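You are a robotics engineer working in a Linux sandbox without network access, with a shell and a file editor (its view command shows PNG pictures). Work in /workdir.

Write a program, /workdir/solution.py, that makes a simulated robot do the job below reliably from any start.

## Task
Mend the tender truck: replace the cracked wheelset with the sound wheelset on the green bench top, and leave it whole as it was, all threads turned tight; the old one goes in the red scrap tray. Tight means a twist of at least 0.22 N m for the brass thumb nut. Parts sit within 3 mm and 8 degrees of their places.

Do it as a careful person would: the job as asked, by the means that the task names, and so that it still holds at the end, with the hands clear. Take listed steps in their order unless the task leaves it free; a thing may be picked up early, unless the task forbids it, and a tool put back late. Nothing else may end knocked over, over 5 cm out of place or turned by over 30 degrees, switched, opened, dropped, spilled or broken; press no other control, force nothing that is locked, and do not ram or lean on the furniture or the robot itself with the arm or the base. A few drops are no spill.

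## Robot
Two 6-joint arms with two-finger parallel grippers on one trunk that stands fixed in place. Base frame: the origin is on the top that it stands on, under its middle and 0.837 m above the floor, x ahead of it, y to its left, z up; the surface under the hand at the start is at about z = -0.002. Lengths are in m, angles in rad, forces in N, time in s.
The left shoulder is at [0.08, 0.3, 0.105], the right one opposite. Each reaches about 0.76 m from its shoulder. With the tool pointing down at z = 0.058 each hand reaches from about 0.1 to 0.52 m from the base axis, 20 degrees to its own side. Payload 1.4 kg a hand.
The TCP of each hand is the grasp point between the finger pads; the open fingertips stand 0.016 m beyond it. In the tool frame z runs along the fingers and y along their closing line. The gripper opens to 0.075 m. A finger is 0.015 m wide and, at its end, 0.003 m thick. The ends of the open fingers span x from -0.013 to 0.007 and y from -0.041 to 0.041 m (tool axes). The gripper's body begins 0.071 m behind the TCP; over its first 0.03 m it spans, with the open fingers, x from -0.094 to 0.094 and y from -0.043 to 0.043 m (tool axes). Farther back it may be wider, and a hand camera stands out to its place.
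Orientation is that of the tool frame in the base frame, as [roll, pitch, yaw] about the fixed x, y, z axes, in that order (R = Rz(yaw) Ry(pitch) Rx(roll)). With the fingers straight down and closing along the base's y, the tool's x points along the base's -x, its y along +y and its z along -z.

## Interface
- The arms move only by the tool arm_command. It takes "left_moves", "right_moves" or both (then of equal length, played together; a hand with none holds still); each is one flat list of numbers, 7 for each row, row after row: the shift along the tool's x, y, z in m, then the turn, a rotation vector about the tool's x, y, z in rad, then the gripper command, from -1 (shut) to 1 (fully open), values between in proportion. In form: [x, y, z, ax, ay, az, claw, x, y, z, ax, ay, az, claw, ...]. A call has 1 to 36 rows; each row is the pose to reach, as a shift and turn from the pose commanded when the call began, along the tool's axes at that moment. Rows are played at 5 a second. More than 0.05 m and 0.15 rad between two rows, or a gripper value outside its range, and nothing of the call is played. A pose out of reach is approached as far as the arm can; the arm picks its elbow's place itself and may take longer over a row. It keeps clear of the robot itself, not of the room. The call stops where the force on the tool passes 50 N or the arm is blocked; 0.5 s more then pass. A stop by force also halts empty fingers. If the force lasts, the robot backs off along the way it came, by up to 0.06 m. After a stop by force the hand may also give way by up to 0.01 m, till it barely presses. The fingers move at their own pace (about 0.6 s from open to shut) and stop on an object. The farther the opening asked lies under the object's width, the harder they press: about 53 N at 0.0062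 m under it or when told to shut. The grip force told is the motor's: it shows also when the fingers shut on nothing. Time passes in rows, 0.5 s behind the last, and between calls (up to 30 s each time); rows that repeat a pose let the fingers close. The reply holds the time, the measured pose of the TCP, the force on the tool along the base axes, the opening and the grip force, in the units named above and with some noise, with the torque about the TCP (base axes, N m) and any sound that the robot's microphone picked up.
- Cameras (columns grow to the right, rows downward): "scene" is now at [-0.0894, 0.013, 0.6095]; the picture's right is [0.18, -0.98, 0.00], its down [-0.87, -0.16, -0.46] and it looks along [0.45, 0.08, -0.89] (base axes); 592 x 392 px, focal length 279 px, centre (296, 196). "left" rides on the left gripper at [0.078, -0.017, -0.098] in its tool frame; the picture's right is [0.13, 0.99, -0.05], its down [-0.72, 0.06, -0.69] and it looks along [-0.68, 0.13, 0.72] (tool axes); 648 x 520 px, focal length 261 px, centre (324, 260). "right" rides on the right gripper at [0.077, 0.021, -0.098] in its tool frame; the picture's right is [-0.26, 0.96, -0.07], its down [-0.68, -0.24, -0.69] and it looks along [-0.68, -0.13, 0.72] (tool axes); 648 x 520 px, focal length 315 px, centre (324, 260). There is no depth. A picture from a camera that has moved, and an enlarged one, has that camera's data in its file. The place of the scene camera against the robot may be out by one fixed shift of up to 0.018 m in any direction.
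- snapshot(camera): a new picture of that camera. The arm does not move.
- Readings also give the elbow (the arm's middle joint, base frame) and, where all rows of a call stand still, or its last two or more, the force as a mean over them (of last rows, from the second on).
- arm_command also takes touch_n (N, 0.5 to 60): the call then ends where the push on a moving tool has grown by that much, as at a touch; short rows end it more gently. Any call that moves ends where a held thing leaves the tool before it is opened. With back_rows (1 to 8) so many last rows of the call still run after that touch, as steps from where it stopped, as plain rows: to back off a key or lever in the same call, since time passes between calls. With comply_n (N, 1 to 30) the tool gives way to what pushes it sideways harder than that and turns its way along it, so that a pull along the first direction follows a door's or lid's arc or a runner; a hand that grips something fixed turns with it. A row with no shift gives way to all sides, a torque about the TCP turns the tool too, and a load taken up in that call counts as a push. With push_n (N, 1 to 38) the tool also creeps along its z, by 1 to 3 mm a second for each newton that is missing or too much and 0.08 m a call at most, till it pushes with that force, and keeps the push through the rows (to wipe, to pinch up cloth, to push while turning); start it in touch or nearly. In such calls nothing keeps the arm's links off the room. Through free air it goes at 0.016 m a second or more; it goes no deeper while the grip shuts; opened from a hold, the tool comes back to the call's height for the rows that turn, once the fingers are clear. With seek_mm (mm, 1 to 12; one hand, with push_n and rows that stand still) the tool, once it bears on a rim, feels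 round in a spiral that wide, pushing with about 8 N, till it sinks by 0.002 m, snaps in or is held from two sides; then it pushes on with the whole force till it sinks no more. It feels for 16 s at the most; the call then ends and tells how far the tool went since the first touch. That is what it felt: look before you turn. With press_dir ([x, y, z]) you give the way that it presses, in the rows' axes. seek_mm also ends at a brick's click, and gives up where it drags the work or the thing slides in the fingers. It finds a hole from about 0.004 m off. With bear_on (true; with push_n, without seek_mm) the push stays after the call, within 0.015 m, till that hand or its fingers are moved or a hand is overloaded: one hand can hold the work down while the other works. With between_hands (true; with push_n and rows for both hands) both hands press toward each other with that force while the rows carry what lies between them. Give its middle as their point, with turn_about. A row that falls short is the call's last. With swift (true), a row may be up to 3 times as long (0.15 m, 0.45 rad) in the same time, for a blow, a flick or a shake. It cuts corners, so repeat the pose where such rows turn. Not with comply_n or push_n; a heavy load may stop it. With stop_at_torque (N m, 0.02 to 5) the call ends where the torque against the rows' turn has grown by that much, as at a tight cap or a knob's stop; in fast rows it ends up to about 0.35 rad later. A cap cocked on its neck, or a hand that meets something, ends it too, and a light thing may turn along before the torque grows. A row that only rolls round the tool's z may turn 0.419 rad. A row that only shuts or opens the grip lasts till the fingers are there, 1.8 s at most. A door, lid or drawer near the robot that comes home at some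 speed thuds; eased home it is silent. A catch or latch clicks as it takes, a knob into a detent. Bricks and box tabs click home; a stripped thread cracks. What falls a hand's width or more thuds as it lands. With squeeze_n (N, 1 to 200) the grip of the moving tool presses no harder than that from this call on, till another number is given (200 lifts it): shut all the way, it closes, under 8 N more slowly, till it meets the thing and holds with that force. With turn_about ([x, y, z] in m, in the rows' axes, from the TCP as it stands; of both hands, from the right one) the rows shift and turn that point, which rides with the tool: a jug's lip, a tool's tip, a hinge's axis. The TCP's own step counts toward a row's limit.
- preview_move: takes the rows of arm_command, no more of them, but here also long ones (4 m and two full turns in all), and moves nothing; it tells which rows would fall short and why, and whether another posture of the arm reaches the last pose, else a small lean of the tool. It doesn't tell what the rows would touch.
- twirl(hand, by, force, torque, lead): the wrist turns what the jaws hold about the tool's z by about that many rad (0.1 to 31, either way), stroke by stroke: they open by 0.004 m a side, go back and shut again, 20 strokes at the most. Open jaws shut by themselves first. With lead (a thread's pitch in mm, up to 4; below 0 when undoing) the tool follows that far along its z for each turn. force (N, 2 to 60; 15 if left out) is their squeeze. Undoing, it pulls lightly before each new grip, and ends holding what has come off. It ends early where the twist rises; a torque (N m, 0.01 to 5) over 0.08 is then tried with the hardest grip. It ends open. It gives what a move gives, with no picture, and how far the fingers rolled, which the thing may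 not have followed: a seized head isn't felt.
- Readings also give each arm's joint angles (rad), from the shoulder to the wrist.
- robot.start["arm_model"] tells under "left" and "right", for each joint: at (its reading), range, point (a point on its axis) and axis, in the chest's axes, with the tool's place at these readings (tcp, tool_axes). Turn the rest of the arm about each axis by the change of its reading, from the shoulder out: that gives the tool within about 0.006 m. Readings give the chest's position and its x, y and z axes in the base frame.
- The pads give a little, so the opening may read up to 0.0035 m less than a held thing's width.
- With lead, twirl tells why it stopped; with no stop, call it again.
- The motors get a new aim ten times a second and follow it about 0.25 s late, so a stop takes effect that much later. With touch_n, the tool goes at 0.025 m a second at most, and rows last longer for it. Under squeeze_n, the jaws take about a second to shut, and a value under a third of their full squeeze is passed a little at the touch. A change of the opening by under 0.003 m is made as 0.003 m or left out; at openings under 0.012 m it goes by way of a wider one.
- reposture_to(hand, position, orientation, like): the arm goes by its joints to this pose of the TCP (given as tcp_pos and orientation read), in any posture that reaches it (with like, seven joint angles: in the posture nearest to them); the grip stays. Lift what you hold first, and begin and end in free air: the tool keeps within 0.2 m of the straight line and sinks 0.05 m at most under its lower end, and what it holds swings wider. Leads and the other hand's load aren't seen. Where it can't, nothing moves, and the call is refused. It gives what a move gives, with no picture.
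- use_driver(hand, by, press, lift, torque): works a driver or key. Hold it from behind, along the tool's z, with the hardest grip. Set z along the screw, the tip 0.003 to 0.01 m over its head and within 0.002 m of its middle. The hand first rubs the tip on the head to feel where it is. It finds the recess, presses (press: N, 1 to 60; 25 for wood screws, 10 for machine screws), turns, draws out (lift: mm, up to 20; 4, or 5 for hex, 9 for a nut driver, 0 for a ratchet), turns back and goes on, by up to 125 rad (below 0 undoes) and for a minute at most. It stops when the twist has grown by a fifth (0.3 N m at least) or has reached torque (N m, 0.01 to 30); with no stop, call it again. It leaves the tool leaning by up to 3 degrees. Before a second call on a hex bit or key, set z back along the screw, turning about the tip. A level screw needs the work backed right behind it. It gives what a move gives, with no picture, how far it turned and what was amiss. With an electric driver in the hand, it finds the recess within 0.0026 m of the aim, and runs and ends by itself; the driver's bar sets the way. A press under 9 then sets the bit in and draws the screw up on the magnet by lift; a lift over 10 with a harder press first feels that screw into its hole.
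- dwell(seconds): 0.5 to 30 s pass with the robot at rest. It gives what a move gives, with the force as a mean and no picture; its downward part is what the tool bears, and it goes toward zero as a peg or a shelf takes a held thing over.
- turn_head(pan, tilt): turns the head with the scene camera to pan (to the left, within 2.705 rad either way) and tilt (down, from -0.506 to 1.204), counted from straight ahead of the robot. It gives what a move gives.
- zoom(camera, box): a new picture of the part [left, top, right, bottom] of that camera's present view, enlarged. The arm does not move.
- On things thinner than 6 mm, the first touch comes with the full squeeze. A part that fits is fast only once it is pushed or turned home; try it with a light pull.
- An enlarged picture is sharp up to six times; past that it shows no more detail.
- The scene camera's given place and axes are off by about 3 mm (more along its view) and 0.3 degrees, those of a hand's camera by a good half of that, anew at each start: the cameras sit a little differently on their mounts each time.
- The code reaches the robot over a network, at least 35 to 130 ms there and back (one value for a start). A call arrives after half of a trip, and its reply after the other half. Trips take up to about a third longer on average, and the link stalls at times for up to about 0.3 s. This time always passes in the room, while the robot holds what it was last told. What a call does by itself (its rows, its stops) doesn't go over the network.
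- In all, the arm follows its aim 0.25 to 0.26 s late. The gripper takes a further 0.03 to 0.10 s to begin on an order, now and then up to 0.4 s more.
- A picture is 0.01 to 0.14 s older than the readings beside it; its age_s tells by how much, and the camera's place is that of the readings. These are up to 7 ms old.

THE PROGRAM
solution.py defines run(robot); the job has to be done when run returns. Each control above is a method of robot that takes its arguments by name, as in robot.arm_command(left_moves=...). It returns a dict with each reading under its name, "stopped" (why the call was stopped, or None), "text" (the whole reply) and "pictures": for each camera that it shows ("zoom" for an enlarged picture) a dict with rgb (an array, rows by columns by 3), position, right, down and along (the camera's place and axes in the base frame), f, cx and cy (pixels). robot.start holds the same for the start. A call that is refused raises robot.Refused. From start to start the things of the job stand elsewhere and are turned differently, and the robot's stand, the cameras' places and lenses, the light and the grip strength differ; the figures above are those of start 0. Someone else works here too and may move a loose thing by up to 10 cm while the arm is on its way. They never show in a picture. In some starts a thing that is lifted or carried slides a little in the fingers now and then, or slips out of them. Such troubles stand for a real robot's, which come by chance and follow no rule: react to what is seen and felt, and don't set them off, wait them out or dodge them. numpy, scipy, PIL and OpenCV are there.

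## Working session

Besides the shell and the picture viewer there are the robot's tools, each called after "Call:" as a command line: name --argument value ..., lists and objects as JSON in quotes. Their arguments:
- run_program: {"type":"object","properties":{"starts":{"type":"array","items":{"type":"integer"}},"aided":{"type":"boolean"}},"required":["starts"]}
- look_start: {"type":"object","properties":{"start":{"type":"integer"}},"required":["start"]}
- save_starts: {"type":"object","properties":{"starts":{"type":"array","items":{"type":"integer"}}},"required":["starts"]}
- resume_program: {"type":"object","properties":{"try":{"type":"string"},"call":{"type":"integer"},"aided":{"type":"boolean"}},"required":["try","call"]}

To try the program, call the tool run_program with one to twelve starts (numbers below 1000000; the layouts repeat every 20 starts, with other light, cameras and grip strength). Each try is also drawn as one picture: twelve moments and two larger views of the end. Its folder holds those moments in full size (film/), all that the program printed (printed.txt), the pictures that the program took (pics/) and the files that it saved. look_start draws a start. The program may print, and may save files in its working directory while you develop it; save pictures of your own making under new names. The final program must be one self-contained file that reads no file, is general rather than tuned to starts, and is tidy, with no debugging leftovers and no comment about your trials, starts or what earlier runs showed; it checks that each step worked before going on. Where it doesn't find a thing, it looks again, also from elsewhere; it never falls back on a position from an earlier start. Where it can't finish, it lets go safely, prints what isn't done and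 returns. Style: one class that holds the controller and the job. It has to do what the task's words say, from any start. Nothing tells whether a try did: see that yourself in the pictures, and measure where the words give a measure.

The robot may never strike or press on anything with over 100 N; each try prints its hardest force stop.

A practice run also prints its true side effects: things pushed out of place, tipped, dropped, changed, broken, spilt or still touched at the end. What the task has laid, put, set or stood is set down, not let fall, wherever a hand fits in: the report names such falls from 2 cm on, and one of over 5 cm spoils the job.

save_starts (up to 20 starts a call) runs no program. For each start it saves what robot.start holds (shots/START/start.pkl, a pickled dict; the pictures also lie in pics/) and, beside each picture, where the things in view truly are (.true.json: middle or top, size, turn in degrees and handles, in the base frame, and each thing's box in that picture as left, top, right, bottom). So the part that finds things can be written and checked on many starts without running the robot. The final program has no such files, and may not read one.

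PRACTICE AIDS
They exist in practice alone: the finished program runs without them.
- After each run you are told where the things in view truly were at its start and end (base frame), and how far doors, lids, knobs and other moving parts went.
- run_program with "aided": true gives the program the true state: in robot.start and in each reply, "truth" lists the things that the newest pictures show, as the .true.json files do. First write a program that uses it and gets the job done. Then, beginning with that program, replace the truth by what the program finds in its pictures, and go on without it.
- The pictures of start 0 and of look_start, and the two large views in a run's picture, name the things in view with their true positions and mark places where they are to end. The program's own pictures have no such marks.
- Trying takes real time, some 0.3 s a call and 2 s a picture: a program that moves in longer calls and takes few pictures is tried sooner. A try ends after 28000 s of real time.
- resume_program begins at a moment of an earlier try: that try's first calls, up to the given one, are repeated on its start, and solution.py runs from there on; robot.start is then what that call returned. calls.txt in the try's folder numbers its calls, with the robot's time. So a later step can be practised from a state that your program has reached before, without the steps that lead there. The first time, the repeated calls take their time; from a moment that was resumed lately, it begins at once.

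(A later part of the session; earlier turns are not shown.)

View /tmp/a.png

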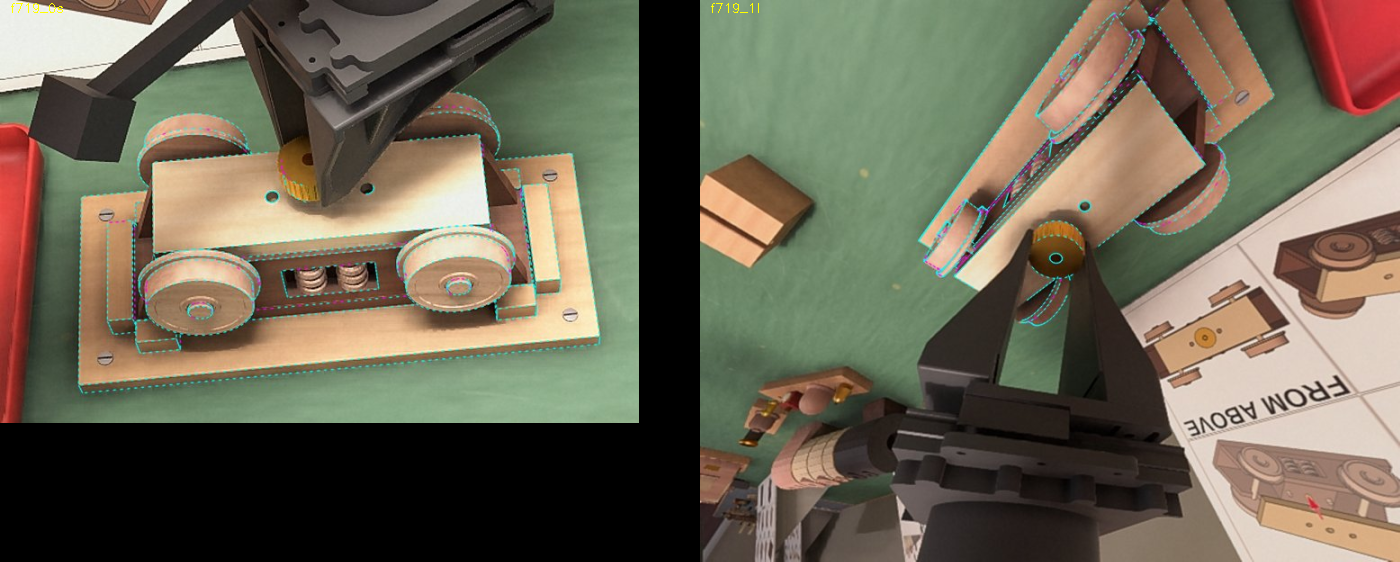

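```bash
cd /workdir/dev && wc -l p*.py && cat build.py && cat ed.py
```

```text
  268 p1_geom.py
  122 p1_more.py
  185 p1_old.py
  114 p1_shapes.py
  232 p2_find.py
  295 p2_vision.py
  133 p3_motion.py
  376 p4_job.py
  176 p5_nut.py
   10 pp.py
 1911 total
import sys,os
os.chdir('/workdir/dev')
r=lambda f:open(f).read() if os.path.exists(f) else ''
s=r('p1_geom.py').replace('#SHAPES\n',r('p1_shapes.py'))+r('p1_more.py')+r('p2_vision.py')+r('p2_find.py')+r('p3_motion.py')+r('p4_job.py')+r('p5_nut.py')
open('sol.py','w').write(s)
for f in sys.argv[1:]: s+='\n\n'+r(f)
open('../solution.py','w').write(s)
def sub(f,a,b):
    s=open(f).read();assert s.count(a)==1,(f,s.count(a),a);open(f,'w').write(s.replace(a,b))
def method(f,name,new,indent='    '):
    import re
    s=open(f).read();i=s.index('\n'+indent+'def %s('%name)+1
    m=re.compile(r'\n\n+ {0,%d}\S'%len(indent)).search(s,i);j=m.start()+1 if m else len(s)
    open(f,'w').write(s[:i]+new.strip('\n')+'\n'+s[j:] if new else s[:i]+s[j:].lstrip('\n'))
```

```bash
cd /workdir/dev && cat p4_job.py
```

```text
    # ------------------------------------------------------------ choosing grips and places

    def width(self, name, grip):
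        """How wide a part is between the fingers in this grip."""
        return HANDLING[name].widths[np.abs(grip[:3, 1]).argmax()] * self.size(name)

    def level_pose(self, name):
        """A part's pose without the turn that its round shape leaves free."""
        frame = self.world(name)
        if name == "keeper":
            return frame
        axis = frame[:3, 2 if name == "nut" else 1]
        level = unit(np.cross(axis, UP))
        if name != "nut":
            return pose(frame[:3, 3], np.c_[level, axis, np.cross(level, axis)])
        if abs(axis[2]) < 0.95:
            return pose(frame[:3, 3], np.c_[np.cross(level, axis), level, axis])
        return pose(frame[:3, 3], (np.pi * (axis[2] < 0), 0, 0))

    def workable(self, hand, name, target, width):
        """Whether a hand can work up and down at a part, round this width, clear of other things."""
        body, fingers = (carry(target, points(width + JAW_ROOM)) for points in (gripper_underside, finger_points))
        cells = grid_cells(body)
        ground = np.select([self.tall[cells], self.bare_room[cells] == 0], [0.11, LOW_THINGS], 0.004)
        if min((body[:, 2] - ground).min(), fingers[:, 2].min() + 0.004) < self.bench_height():
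            return False
        aim = self.aim_for(hand, target)
        for rise in (HANDLING[name].lift * self.size(name) + 0.003, -0.004):
            angles = joint_angles(self.arms[hand].chain, raised(aim, rise), 0.06)
            if angles is None:
                return False
        if (self.covered(body, name, 6).any() or self.covered(fingers, name, 0.3).any()
                or self.tall[grid_cells(fingers)].any()):
            return False
        return self.clear_of_robot(hand, angles)

    def parking_places(self, name):
        """Free frames on the bench for a part; the cheap ones have a short, bare lane to the truck."""
        spots, turns = BENCH_GRID[::6, ::6].reshape(-1, 3), np.arange(0, 360, 30) * DEG
        spots = spots[(np.linalg.norm(spots, axis=1) > 0.12) & (np.abs(spots[:, 1]) < 0.12 + spots[:, 0])]
        truck = self.relative("truck", "bench")
        poses = np.array([pose(turn=(heading_of(truck) + turn) * UP) for turn in turns])
        spines = spots[:, None, None] + [carry(frame, HANDLING[name].spine) * self.size(name) for frame in poses]
        lanes = truck[:3, 3] * (1, 1, 0) - spots
        room = np.array([self.bare_room[grid_cells(spines + share * lanes[:, None, None])].min(2)
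                         for share in np.linspace(0, 1, 16)])
        costs = (np.linalg.norm(lanes, axis=1)[:, None] * (8 + 30 * (room < 0.03).mean(0))
                 + 80 * (0.06 - room[0]).clip(0) + 15 * (0.16 - spots[:, :1]).clip(0))
        if name == "nut":
            frames, rivals = self.parking_places("keeper")
            lane = np.linspace(truck[:2, 3], frames[rivals.argmin(), :2, 3], 16)
            costs += 80 * (0.12 - cKDTree(lane).query(spots[:, None, :2])[0]).clip(0)
        else:
            costs += np.sin(turns) ** 2
        free = room[0] > 0.036
        return (np.array([pose(spot) for spot in spots])[:, None] @ poses)[free], costs[free]

    def places(self, name, where):
        """The frames on which a part may be put in the truck, the tray or on the bench, with costs."""
        if where == "bench":
            return self.parking_places(name)
        if where == "tray":
            turns = np.arange(0, 360, 30) * DEG
            return np.array([pose(turn=turn * UP) for turn in turns]), 2 * np.sin(turns) ** 2
        seat, turns = np.multiply(self.seats[name], self.size(name)), HANDLING[name].turns
        return np.array([pose(seat, turn * DEG * UP) for turn in turns]), np.zeros(len(turns))

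    def lie(self, name, where, grip):
        """How a part is put on its place: upright, or as nearly so as this grip allows."""
        if where == "truck":
            return pose()
        lean = max(np.arccos(-grip[2, 2].clip(-1, 1)) - max(TILTS) * DEG, 0)
        return self.resting(name, pose(turn=lean * unit(np.cross(UP, grip[:3, 2])))[:3, :3])

    def choose(self, name, where, grips):
        """The cheapest plan for these grips (cost, hand, pose on the part) that works, or None."""
        frames, costs = self.places(name, where)
        options = []
        for cost, hand, grip in grips:
            places = frames @ self.lie(name, where, grip)
            totals = cost + costs + strain(self.arms[hand].chain, self.world(where) @ places @ grip)
            options += [(totals[k], hand, grip, places[k]) for k in np.argsort(totals)[:1000] if totals[k] < np.inf]
        for _, hand, grip, place in sorted(options, key=itemgetter(0))[:4000]:
            if self.workable(hand, name, self.world(where) @ place @ grip, self.width(name, grip)):
                return SimpleNamespace(name=name, where=where, place=place, hand=hand, grip=grip)
        return None

    def possible_grips(self, name, rise=0.0):
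        """The cost, the hand and its pose on the part for each grip that can be taken now."""
        source, grips = self.level_pose(name), []
        if self.frames[name].parent in HANDS:
            return [(0, self.frames[name].parent, inverse(self.frames[name].pose))]
        for hand, hold, tilt in product(HANDS, HANDLING[name].holds, np.multiply(TILTS, DEG)):
            hold = pose(hold[:3, 3] * self.size(name), hold[:3, :3])
            grip = hold @ grip_pose((rise + 5 * MM * abs(np.sin(tilt))) * UP, 0, tilt)
            cost = (strain(self.arms[hand].chain, source @ grip) + 4 * np.arccos(-grip[2, 2].clip(-1, 1))
                    + 60 * abs(hold[0, 3]) + self.random.random() * max(self.setbacks - 1, 0))
            if ((source @ hold)[2, 2] > 0.5 and cost < np.inf
                    and self.workable(hand, name, source @ grip, self.width(name, grip))):
                grips.append((cost, hand, grip))
        return sorted(grips, key=itemgetter(0))

    def plan(self, name, where):
        """Choose a hand, a grip and a place; on the bench, if no grip serves all the way."""
        grips = self.possible_grips(name)
        upright = [(cost, hand, grip) for cost, hand, grip in grips if grip[2, 2] < -0.75]
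        return self.choose(name, where, upright) or self.choose(name, "bench", grips)

    # ------------------------------------------------------------ handling parts

    def look(self, hand, where, pulling=False):
        """Fit the truck or a loose part, and what the hand holds, to new pictures of two cameras."""
        root = "jig" if "jig" in self.lineage(where) else where
        on_jig = (np.abs(self.relative(where, "jig")[:2, 3]) < (0.125, 0.06)).all()
        roots = {hand, root, "jig"} if on_jig else {hand, root}
        names = [name for name in self.frames if name in SHAPES and roots & set(self.lineage(name))]
        views = [self.view("scene", self.spot(where)[:3, 3] - 0.01 * UP, 0.27), self.view(hand)]
        for name in names:
            self.unsettle(name, 8 if pulling and name == "truck" else 1)
        before = self.belief()
        shares = self.fit(views, names)
        doubtful = [[name] for name in names if name in HANDLING and shares[name] < 0.62]
        for group, order in product([names, *doubtful], (views, views[::-1])):
            if all(shares[name] > 0.62 for name in group if name in HANDLING):
                continue
            best = self.belief()
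            if group is names:
                self.adopt(before)
                self.loosen(hand, doubt(3, 0.9))
            else:
                self.unsettle(group[0], 4)
            anew = {**shares, **self.fit(order, group)}
            if sum(anew.values()) > sum(shares.values()):
                shares = anew
            else:
                self.adopt(best)
        if max(shares.values()) < 0.5:
            self.adopt(before)
        self.anchor(hand, root)
        return shares

    def anchor(self, hand, seen):
        """Note a hand's error at the fixed jig; one far from that means that a loose part has moved."""
        arm, seeming = self.arms[hand], self.world(hand)
        if seen == "jig":
            arm.error = pose((seeming - arm.read)[:3, 3], turn_of(seeming @ inverse(arm.read)))
        usual = pose((arm.read + arm.error)[:3, 3], turn_of(arm.error @ arm.read))
        if differ(seeming, usual, 16, 7):
            for name in {hand, seen} - set(self.held(hand)):
                self.place(name, usual @ inverse(seeming) @ self.world(name), None, FOUND_PLAY)

    def watch(self, hand, name, where=None, pulling=False):
        """Look, and make sure that a part still is where it is taken to be."""
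        frame = self.frames[name]
        if frame.parent == hand and not self.grips(hand, name, inverse(frame.pose)):
            raise LookupError(f"the {name} is not between the fingers")
        where = where or ("truck" if frame.parent == "truck" else name)
        shares = self.look(hand, where, pulling)
        if shares[name] < 0.5 or shares[where] < 0.4:
            raise LookupError(f"the {name} is not where it was")

    def grips(self, hand, name, grip):
        return -0.006 < self.reading[hand + "_finger_gap"] - self.width(name, grip) < 0.003

    def approach(self, hand, name, grip):
        """Bring the open fingers round a part, looking on the way."""
        planned = self.level_pose(name) @ grip
        self.arms[hand].claw = claw_for(self.width(name, grip) + JAW_ROOM)
        for go, distance in ((self.travel, 0.04), (self.glide, 0.02)):
            go(hand, backed(self.level_pose(name) @ grip, distance))
            self.watch(hand, name)
            if differ(self.level_pose(name) @ grip, planned, 12, 12):
                raise LookupError(f"the {name} lies otherwise than it seemed")
        self.centre(hand, name, grip)

    def centre(self, hand, name, grip):
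        for tolerance in (1.6, 1.6, 3, 4):
            self.settle(hand, self.level_pose(name) @ grip)
            self.watch(hand, name)
            if np.linalg.norm((self.level_pose(name) @ grip - self.world(hand))[:3, 3]) < tolerance * MM:
                return
        raise LookupError(f"the fingers do not get round the {name}")

    def lift_off(self, hand, name, height):
        """Lift a part off the truck from this height on it; go back down if it holds."""
        start = self.arms[hand].aim
        for rise in (0.009, HANDLING[name].lift * self.size(name) + 0.008):
            self.play(hand, [self.reachable(hand, raised(start, rise))[0]], 0.003)
            self.watch(hand, name, "truck", pulling=True)
            if self.relative(name, "truck")[2, 3] < height + 0.7 * (rise - 0.006):
                self.play(hand, [start], 0.002)
                self.release(hand)
                raise LookupError(f"the {name} does not come off the truck")

    def pick(self, plan):
        """Take hold of the part and lift it out of its place."""
        name, hand = plan.name, plan.hand
        self.approach(hand, name, plan.grip)
        self.pinch(hand)
        if not self.grips(hand, name, plan.grip):
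            raise LookupError(f"the fingers missed the {name}")
        source = self.frames[name]
        self.place(name, inverse(plan.grip), hand, HELD_PLAY)
        if source.parent == "truck":
            self.lift_off(hand, name, source.pose[2, 3])
        else:
            self.rise(hand, HANDLING[name].lift * self.size(name) + 0.003, 0.003)
            self.watch(hand, name)

    def hand_for(self, plan):
        """The hand's pose that brings the part to its place, as it now sits in the fingers."""
        return self.world(plan.where) @ plan.place @ inverse(self.frames[plan.name].pose)

    def over_tray(self, hand):
        """Whether the tray still lies all round the middle that it had."""
        ring = carry(self.world("tray"), spokes(UP, 0.42, 48) * (*self.tray_size, 0))
        green = np.hstack([colour_masks(view.image).green[self.pixels_of(view, ring)]
                           for view in (self.view("scene"), self.view(hand))])
        return green.sum() <= 0.1 * len(green)

    def touch_down(self, hand):
        """Lower the hand until what it holds is borne by something; tell whether it is."""
        arm = self.arms[hand]
        while self.world(hand)[2, 3] > self.bench_height():
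            height = arm.read[2, 3]
            self.rise(hand, -0.003)
            if height - arm.read[2, 3] < 1.2 * MM and (arm.read - arm.aim)[2, 3] > 4 * MM:
                return self.play(hand, [arm.read])
        return False

    def set_down(self, plan):
        self.travel(plan.hand, raised(self.hand_for(plan), 0.035 if plan.where == "tray" else 0.014))
        self.look(plan.hand, plan.name)
        if plan.where == "tray" and not self.over_tray(plan.hand):
            raise LookupError("the tray is not where it was")
        self.glide(plan.hand, raised(self.hand_for(plan), 0.004))
        if not self.touch_down(plan.hand):
            raise LookupError(f"the {plan.name} met nothing to stand on")

    def insert(self, plan):
        """Feel the part into its seat on the truck, looking after every step."""
        name, hand, arm = plan.name, plan.hand, self.arms[plan.hand]
        hover = HANDLING[name].lift * self.size(name)
        heights = np.arange(HANDLING[name].clear + 10, HANDLING[name].lift, -10) * self.size(name)
        for go, height in zip((self.travel, self.glide, self.glide), heights):
            go(hand, raised(self.hand_for(plan), height))
            self.watch(hand, name, "truck")
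        for attempt in range(12):
            stray = np.r_[self.random.normal(0, 0.2 * MM * min(attempt // 2, 4), 2), hover]
            for _ in range(3):
                self.settle(hand, pose(stray) @ self.hand_for(plan))
                self.watch(hand, name, "truck")
                miss = (self.world("truck") @ plan.place - self.world(name))[:3, 3] + stray
                if np.linalg.norm(miss[:2]) < 0.6 * MM:
                    break
            height, sunk = hover, np.inf
            while sunk > 4 * MM:
                self.rise(hand, (arm.read - arm.aim)[2, 3] - min(height + 0.004, 0.01), 0.002)
                self.watch(hand, name, "truck")
                sunk = height - (self.world(name) - self.world("truck") @ plan.place)[2, 3]
                height -= sunk
                if height < 1.5 * MM:
                    self.play(hand, [arm.read])
                    return
            hover = height + 0.003
        raise LookupError(f"the {name} does not go into its seat")

    def let_go(self, plan):
        self.release(plan.hand)
        if plan.where == "truck":
            self.seat(plan.name)
        elif plan.where == "bench":
            self.place(plan.name, plan.place, "bench", HANDLING[plan.name].play)
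        else:
            self.seats.pop(plan.name, None)
        self.play(plan.hand, [self.reachable(plan.hand, backed(self.arms[plan.hand].aim, 0.025))[0]], 0.006)
        self.watch(plan.hand, plan.name)

    def draw_clear(self, name):
        """Press the fingertips on a part that no grip gets round, and draw it toward free room."""
        points = self.rim_points(name)
        top = np.r_[points[:, :2].mean(0), points[:, 2].max()]
        shift = max(spokes(UP, 0.05, 16), key=lambda way: sum(
            self.bare_room[grid_cells(points + share * way)].clip(0, 0.015).sum() for share in (0.4, 0.7, 1)))
        options = []
        for hand, heading, tilt in product(HANDS, range(0, 360, 20), (0, 16, -16)):
            target = grip_pose(top, heading * DEG, tilt * DEG)
            options.append((strain(self.arms[hand].chain, target) + abs(tilt) / 8, hand, target))
        for cost, hand, target in sorted(options, key=itemgetter(0)):
            if cost < np.inf and all(self.workable(hand, name, end, 0) for end in (target, pose(shift) @ target)):
                break
        else:
            return
        arm = self.arms[hand]
        arm.claw = claw_for(JAW_ROOM)
        self.travel(hand, raised(target, 0.03))
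        self.watch(hand, name)
        self.glide(hand, raised(target, 0.004))
        if self.touch_down(hand):
            pressing = raised(arm.aim, -0.014)
            self.play(hand, [pressing, pose(shift) @ pressing], 0.0025)
            self.play(hand, [arm.read])
            self.place(name, pose(shift) @ self.world(name), None, FOUND_PLAY)
        self.rise(hand, 0.03)

    def put_aside(self):
        """Set down on the bench what a hand still holds, and open the fingers."""
        for hand, arm in self.arms.items():
            if self.held(hand) and self.reading[hand + "_finger_gap"] > 0.003:
                self.move(self.held(hand)[0], "bench")
            elif arm.claw == -1:
                self.release(hand)

    def showing(self, name):
        """What share of a part the head's camera sees where it is taken to be."""
        before = self.belief()
        self.unsettle(name, 2 if self.frames[name].parent == "truck" else 0.5)
        share = self.fit([self.view("scene", self.world(name)[:3, 3], 0.27)], [name])[name]
        self.adopt(before)
        return share

    def shows(self, name):
        return self.showing(name) > (0.6 if name in WHEELSETS else 0.7)

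    def orient(self, name, last):
        """Settle which way round a found part lies: the nut by its collar, the keeper nearly as it was."""
        def merit(frame):
            self.place(name, frame, None, FOUND_PLAY)
            if name == "nut":
                return self.showing(name) - 0.11 * frame[2, 2]
            return 4 * (frame[2, 2] > 0) - angle_between(frame, last)

        middle = KEEPER_THICKNESS / 2 if name == "keeper" else (COLLAR_HEIGHT + NUT_HEIGHT) / 2
        alike = [backed(self.spot(name, middle * UP, turn), middle * self.size(name))
                 for turn in np.pi * np.eye(4, 3)]
        self.place(name, max(alike, key=merit), None, FOUND_PLAY)

    def regain(self, name):
        """Find a part again, with the hands empty and out of the way."""
        self.put_aside()
        self.withdraw()
        before, last = self.belief(), self.world(name)
        if name in self.seats:
            self.seat(name)
            if self.shows(name):
                return
            self.adopt(before)
        if self.setbacks % 3 and self.shows(name):
            return
        self.survey()
        if not self.find(name, last[:3, 3], self.newcomers(name, last[:3, 3]), tumbled=True):
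            raise RuntimeError(f"the {name} is nowhere to be seen")
        if name not in WHEELSETS:
            self.orient(name, last)

    def move(self, name, where):
        """Bring a part to the bench, the tray or its seat, by way of the bench if need be."""
        reached = self.frames[name].parent
        for _ in range(4):
            if reached == where:
                return
            if reached not in HANDS:
                self.withdraw()
                self.survey()
            plan = self.plan(name, where)
            if not plan:
                if reached in (None, "bench"):
                    self.draw_clear(name)
                raise LookupError(f"no hand could move the {name} from where it was")
            if reached not in HANDS:
                self.pick(plan)
            (self.insert if plan.where == "truck" else self.set_down)(plan)
            self.let_go(plan)
            reached = plan.where
        raise RuntimeError(f"the {name} cannot be brought to the {where}")
```

```bash
cd /workdir/dev && cat p5_nut.py p3_motion.py
```

```text
    # ------------------------------------------------------------ turning the nut
    # A way of 1 tightens, and one of -1 undoes.

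    def nut_height(self):
        return self.frames["nut"].pose[2, 3] / MM

    def nut_grip(self, hand, way):
        """The grip on the nut at the start of a stroke, tilted as far as the arm's reach asks."""
        chain, nut = self.arms[hand].chain, self.level_pose("nut")
        x, y, _ = nut[:3, 3] - chain.points[0]
        tips = HANDLING["nut"].holds[0][:3, 3] * self.size("nut")
        for tilt in np.arange(0, 8, 0.5) * DEG:
            midway = grip_pose(tips, np.arctan2(y, x), tilt)
            if joint_angles(chain, raised(self.aim_for(hand, nut @ midway), 0.003)) is not None:
                break
        return midway @ pose(turn=-way * STROKE / 2 * UP)

    def reach_for_nut(self, way):
        """Bring the hand that is better placed for it round the nut."""
        def cost(hand):
            grip = self.nut_grip(hand, 0)
            return strain(self.arms[hand].chain, self.level_pose("nut") @ grip) + 30 * np.hypot(*grip[:2, 2])

        hand = min(HANDS, key=cost)
        self.withdraw()
        self.approach(hand, "nut", self.nut_grip(hand, way))
        return hand

    def stroke(self, hand, way, angle=STROKE, step=0.4, **options):
        """Take the nut, roll the wrist, let go and roll back; tell whether the twist ended the roll.

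        High on the stud the nut may be loose: there the hand bears down on it a little.
        """
        arm, start = self.arms[hand], self.arms[hand].aim
        lead = PITCH / (2 * np.pi)
        feed = 0.004 if self.nut_height() > KEEPER_THICKNESS + 4.2 * PITCH else way * angle * lead * MM
        self.command(hand, [(start @ pose(share * feed * UP, share * way * angle * UP), -1)
                            for share in np.linspace(0, 1, 1 + round(angle / step))],
                     squeeze_n=200, **options)
        stiff = "torque" in (self.reading["stopped"] or "")
        rolled, claw = turn_of(inverse(start) @ arm.aim)[2], claw_for(NUT_WIDTH * self.size("nut") + JAW_ROOM)
        back = [start @ pose(turn=roll * UP) for roll in np.linspace(rolled, 0, 2 + int(abs(rolled) / 0.41))]
        self.play(hand, [arm.read])
        self.command(hand, [(aim, claw) for aim in (arm.aim, *back)])
        self.seats["nut"] = (0, 0, max(self.nut_height() - lead * rolled, KEEPER_THICKNESS))
        self.centre(hand, "nut", self.nut_grip(hand, way))
        self.seats["nut"] = (0, 0, self.nut_height())
        return stiff

    def undo_nut(self):
        """Turn the nut back until it climbs no more."""
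        hand, heights = self.reach_for_nut(-1), [0, 0, 0]
        for _ in range(36):
            self.stroke(hand, -1)
            heights.append(self.nut_height())
            if KEEPER_THICKNESS + 3 * PITCH < heights[-1] < heights[-4] + 0.4 * PITCH:
                return
        raise RuntimeError("the nut does not come undone")

    def tighten_nut(self):
        hand = self.reach_for_nut(1)
        for _ in range(36):
            near = self.nut_height() < KEEPER_THICKNESS + 1.3 * PITCH
            if self.stroke(hand, 1, step=0.1 if near else 0.4, stop_at_torque=0.18) and near:
                if any(self.stroke(hand, 1, 0.875, 0.025, stop_at_torque=twist) for twist in (0.4, 0.33, 0.28)):
                    return
        raise RuntimeError("the nut does not come tight")

    # ------------------------------------------------------------ the job

    def prepare(self):
        """Place the cameras, and find the truck, the tray and the spare wheelset."""
        self.withdraw()
        for hand in HANDS:
            view = self.view(hand)
            self.fit([view], [hand])
            self.balance(view)
        before = self.belief()
        for pan, tilt in ((0.0, 1.1), (0.3, 1.0), (-0.3, 1.0)):
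            self.adopt(before)
            self.set_up_head(pan, tilt)
            if (self.find_truck() and self.find_tray()
                    and self.find("spare", self.world("cracked")[:3, 3], self.strange_wood(), tumbled=False)):
                break
        else:
            raise RuntimeError("the truck, the tray and the sound wheelset are not all to be seen")
        for hand in HANDS:
            if self.peer(hand, self.world("nut")[:3, 3]):
                self.look(hand, "truck")

    def take_nut_off(self):
        if self.frames["nut"].parent == "truck":
            self.undo_nut()
        self.move("nut", "bench")

    def scrap(self):
        """Lay the cracked wheelset in the tray, unless it has been laid there and still is."""
        self.withdraw()
        if not self.find_tray():
            raise RuntimeError("the scrap tray is nowhere to be seen")
        if not self.shows("cracked"):
            raise LookupError("the cracked wheelset is not where it was")
        points = carry(inverse(self.world("tray")), self.rim_points("cracked"))
        if "cracked" in self.seats or (np.abs(points[:, :2]) > self.tray_size / 2 + 0.004).any():
            self.move("cracked", "tray")

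    def put_nut_on(self):
        self.move("nut", "truck")
        self.tighten_nut()

    def centre_wheelsets(self):
        """Pinch a wheelset that has crept along its axle back to the middle of the truck."""
        for name in ("spare", "sound") * 2:
            offset = self.frames[name].pose[1, 3] * self.scale
            if abs(offset) > 1.6 * MM:
                self.withdraw()
                for _, hand, grip in self.possible_grips(name, 0.006)[:1]:
                    self.approach(hand, name, pose((0, -offset, 0)) @ grip)
                    self.pinch(hand, 10)
                    self.let_go(SimpleNamespace(name=name, hand=hand, where="truck"))

    def inspect(self):
        """With the hands clear, see that every part is in its place."""
        self.scrap()
        self.withdraw()
        for name in ("nut", "keeper", "spare", "sound"):
            self.seat(name)
            if not self.shows(name):
                raise RuntimeError(f"the {name} does not show in its seat")

    def persist(self, name, step):
        """Do a step with a part; where something is not as expected, find the part and start over."""
        for self.setbacks in range(12):
            try:
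                if self.setbacks and name:
                    self.regain(name)
                return step()
            except LookupError as trouble:
                print(f"Looking again: {trouble}.")
        raise RuntimeError(f"there is no getting on with the {name}")

    def give_up(self):
        """Set down what is held, on a free place or else right there, and take the hands away."""
        troubles = (LookupError, RuntimeError, self.robot.Refused)
        with suppress(*troubles):
            self.put_aside()
        for hand in filter(self.held, HANDS):
            with suppress(*troubles):
                self.touch_down(hand)
            self.release(hand)
        with suppress(*troubles):
            self.withdraw()

    def mend(self):
        steps = [("find the truck, the tray and the sound wheelset", None, self.prepare),
                 ("take the thumb nut off", "nut", self.take_nut_off),
                 ("take the keeper plate off", "keeper", lambda: self.move("keeper", "bench")),
                 ("scrap the cracked wheelset", "cracked", self.scrap),
                 ("fit the sound wheelset", "spare", lambda: self.move("spare", "truck")),
                 ("put the keeper plate back", "keeper", lambda: self.move("keeper", "truck")),
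                 ("put the nut on and tighten it", "nut", self.put_nut_on),
                 ("centre the wheelsets", "spare", self.centre_wheelsets),
                 ("check the work", "cracked", self.inspect)]
        try:
            while steps:
                self.persist(*steps[0][1:])
                steps.pop(0)
            print("The truck is mended, and the cracked wheelset lies in the scrap tray.")
        except (RuntimeError, self.robot.Refused) as trouble:
            self.give_up()
            print(f"Stopped: {trouble}. Not done: {'; '.join(step[0] for step in steps)}.")


def run(robot):
    TruckMender(robot).mend()

    # ------------------------------------------------------------ moving
    # A target is a pose that the hand is truly to have; an aim is one in terms of its readings.

    def note(self, reply):
        self.reading = reply
        for hand in HANDS:
            self.follow(hand, self.read_pose(hand))
        return reply

    def aim_for(self, hand, target):
        true, read = self.world(hand), self.arms[hand].read
        return pose((target + read - true)[:3, 3], (read @ inverse(true) @ target)[:3, :3])

    def reachable(self, hand, aim):
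        """The aim, leaned as little as it takes to reach it, and the joints' angles there."""
        chain = self.arms[hand].chain
        axis = unit(np.cross(aim[:3, 3] - chain.points[0], UP))
        for lean in np.r_[0:6, 6:20:2, 20:70:4, -5:-30:-5] * DEG:
            leaned = pose(aim[:3, 3], (pose(turn=lean * axis) @ aim)[:3, :3])
            angles = joint_angles(chain, leaned)
            if angles is not None:
                return leaned, angles
        raise RuntimeError(f"the {hand} hand cannot reach its next place")

    def moves(self, hand, rows):
        """Rows of an aim and a claw value each, in the form that the robot takes."""
        steps = [(inverse(self.arms[hand].aim) @ aim, claw) for aim, claw in rows]
        return {hand + "_moves": [round(float(value), 7) for step, claw in steps
                                  for value in (*step[:3, 3], *turn_of(step), claw)]}

    def command(self, hand, rows, **options):
        """Play these rows; tell whether the hand went all the way."""
        arm = self.arms[hand]
        for first in range(0, len(rows), 36):
            batch = rows[first:first + 36]
            reply = self.note(self.robot.arm_command(**self.moves(hand, batch), **options))
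            arm.aim, arm.claw = batch[-1]
            if reply["stopped"] or "out of reach" in reply["text"]:
                arm.aim = arm.read
                if self.held(hand) and "left the tool" in reply["text"]:
                    raise LookupError(f"the {self.held(hand)[0]} has slipped out of the fingers")
                return False
        return True

    def play(self, hand, aims, stride=0.012):
        """Move through these aims in straight lines."""
        arm, rows = self.arms[hand], []
        for start, end in zip([arm.aim, *aims], aims):
            count = 1 + int(max(np.linalg.norm((end - start)[:3, 3]) / stride,
                                angle_between(start, end) / 0.12))
            rows += [(between(start, end, (k + 1) / count), arm.claw) for k in range(count)]
        return self.command(hand, rows)

    def rise(self, hand, height, stride=0.006):
        self.play(hand, [self.reachable(hand, raised(self.arms[hand].aim, height))[0]], stride)

    def glide(self, hand, target):
        self.play(hand, [self.reachable(hand, self.aim_for(hand, target))[0]])

    def settle(self, hand, target):
        """Come to rest at the target, with a fading wiggle that frees the joints of their friction."""
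        arm = self.arms[hand]
        aim, angles = self.reachable(hand, pose(arm.trim) @ self.aim_for(hand, target))
        wiggle = [forward(arm.chain, angles + 2.6 * (-0.8) ** k * DEAD_BANDS)[0] for k in range(7)]
        self.play(hand, [aim, *wiggle, aim])
        arm.trim = (0.4 * arm.trim + 0.6 * (aim - arm.read)[:3, 3]).clip(-2.5 * MM, 2.5 * MM)

    def clearances(self, hand, aims):
        """How high above what stands on the bench the hand and its load are at each aim."""
        ground, true, read = self.ground(), self.world(hand), self.arms[hand].read
        load = [self.rim_points(name) for name in self.held(hand)]
        gripper = carry(true, [FINGERTIP * UP, *finger_points(0.06), *gripper_underside(0.06)])
        points = np.vstack([*load, gripper]) - true[:3, 3]
        paths = [points @ (aim @ inverse(read))[:3, :3].T + (aim + true - read)[:3, 3] for aim in aims]
        return np.array([(path[:, 2] - ground[grid_cells(path)]).min() for path in paths])

    def route(self, hand, target):
        """Aims that lead to the target over what is in the way: well above it, or low with a part in hand."""
        arm, laden = self.arms[hand], self.held(hand)
        (start, first), (end, last) = (self.reachable(hand, aim)
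                                       for aim in (arm.aim, self.aim_for(hand, target)))
        count = 2 + int(max(np.abs(last - first).max() / 0.1, np.linalg.norm((end - start)[:2, 3]) / 0.014))
        direct = [pose(point, forward(arm.chain, angles)[0][:3, :3]) for point, angles
                  in zip(np.linspace(start[:3, 3], end[:3, 3], count), np.linspace(first, last, count))]
        heights = np.linspace(start[2, 3], end[2, 3], count)
        margin, lowest = (0.014, heights.min()) if laden else (0.03, heights.clip(0.11))
        aims, lifts = direct, 0
        for _ in range(3 if laden else 1):
            needed = heights + lifts - self.clearances(hand, aims) + margin
            needed = np.minimum(np.maximum.accumulate(needed), np.maximum.accumulate(needed[::-1])[::-1])
            lifts = np.maximum(needed, lowest) - heights
            aims = [self.reachable(hand, raised(aim, lift))[0] for aim, lift in zip(direct, lifts)]
        return [*aims, end]

    def travel(self, hand, target):
        if not self.play(hand, self.route(hand, target), 0.02):
            raise LookupError(f"the {hand} hand was held up on its way")

    def clear_of_robot(self, hand, angles):
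        """Whether the arm can go to these joint angles, and round about there, without meeting the robot."""
        arm = self.arms[hand]
        now = np.array(self.reading[hand + "_joint angles"])[arm.chain.used]
        aims = [forward(arm.chain, step)[0] for step in np.linspace(now, angles, 4)]
        rows = [(aim, 1) for aim in aims + [pose(shift) @ aims[-1] for shift in spokes(UP, 0.008, 5)]]
        return "would meet" not in self.robot.preview_move(**self.moves(hand, rows))["text"]

    def pinch(self, hand, squeeze=200):
        self.command(hand, [(self.arms[hand].aim, -1)], squeeze_n=squeeze)

    def release(self, hand):
        for name in self.held(hand):
            self.place(name, self.world(name), None, FOUND_PLAY)
        gap = self.reading[hand + "_finger_gap"] + JAW_ROOM + 0.0015
        self.command(hand, [(self.arms[hand].aim, claw_for(gap))], squeeze_n=200)

    def withdraw(self):
        """Take the hands to their resting places, high up before their shoulders."""
        for hand, arm in self.arms.items():
            rest = grip_pose((0.27, 1.06 * arm.chain.points[0, 1], 0.165), 0, 8 * DEG)
            if np.linalg.norm((rest - self.world(hand))[:3, 3]) > 0.02:
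                self.travel(hand, rest)

    def peer(self, hand, point):
        """Hold a hand's camera over a point, if the arm gets there."""
        x, y, _ = point - self.arms[hand].chain.points[0]
        vantage = grip_pose((*point[:2], self.bench_height() + 0.115), np.arctan2(y, x))
        if np.isinf(strain(self.arms[hand].chain, vantage)) or grown(self.tall, 0.05)[grid_cells(point)]:
            return False
        self.withdraw()
        self.arms[hand].claw = 1.0
        self.travel(hand, vantage)
        return True
```

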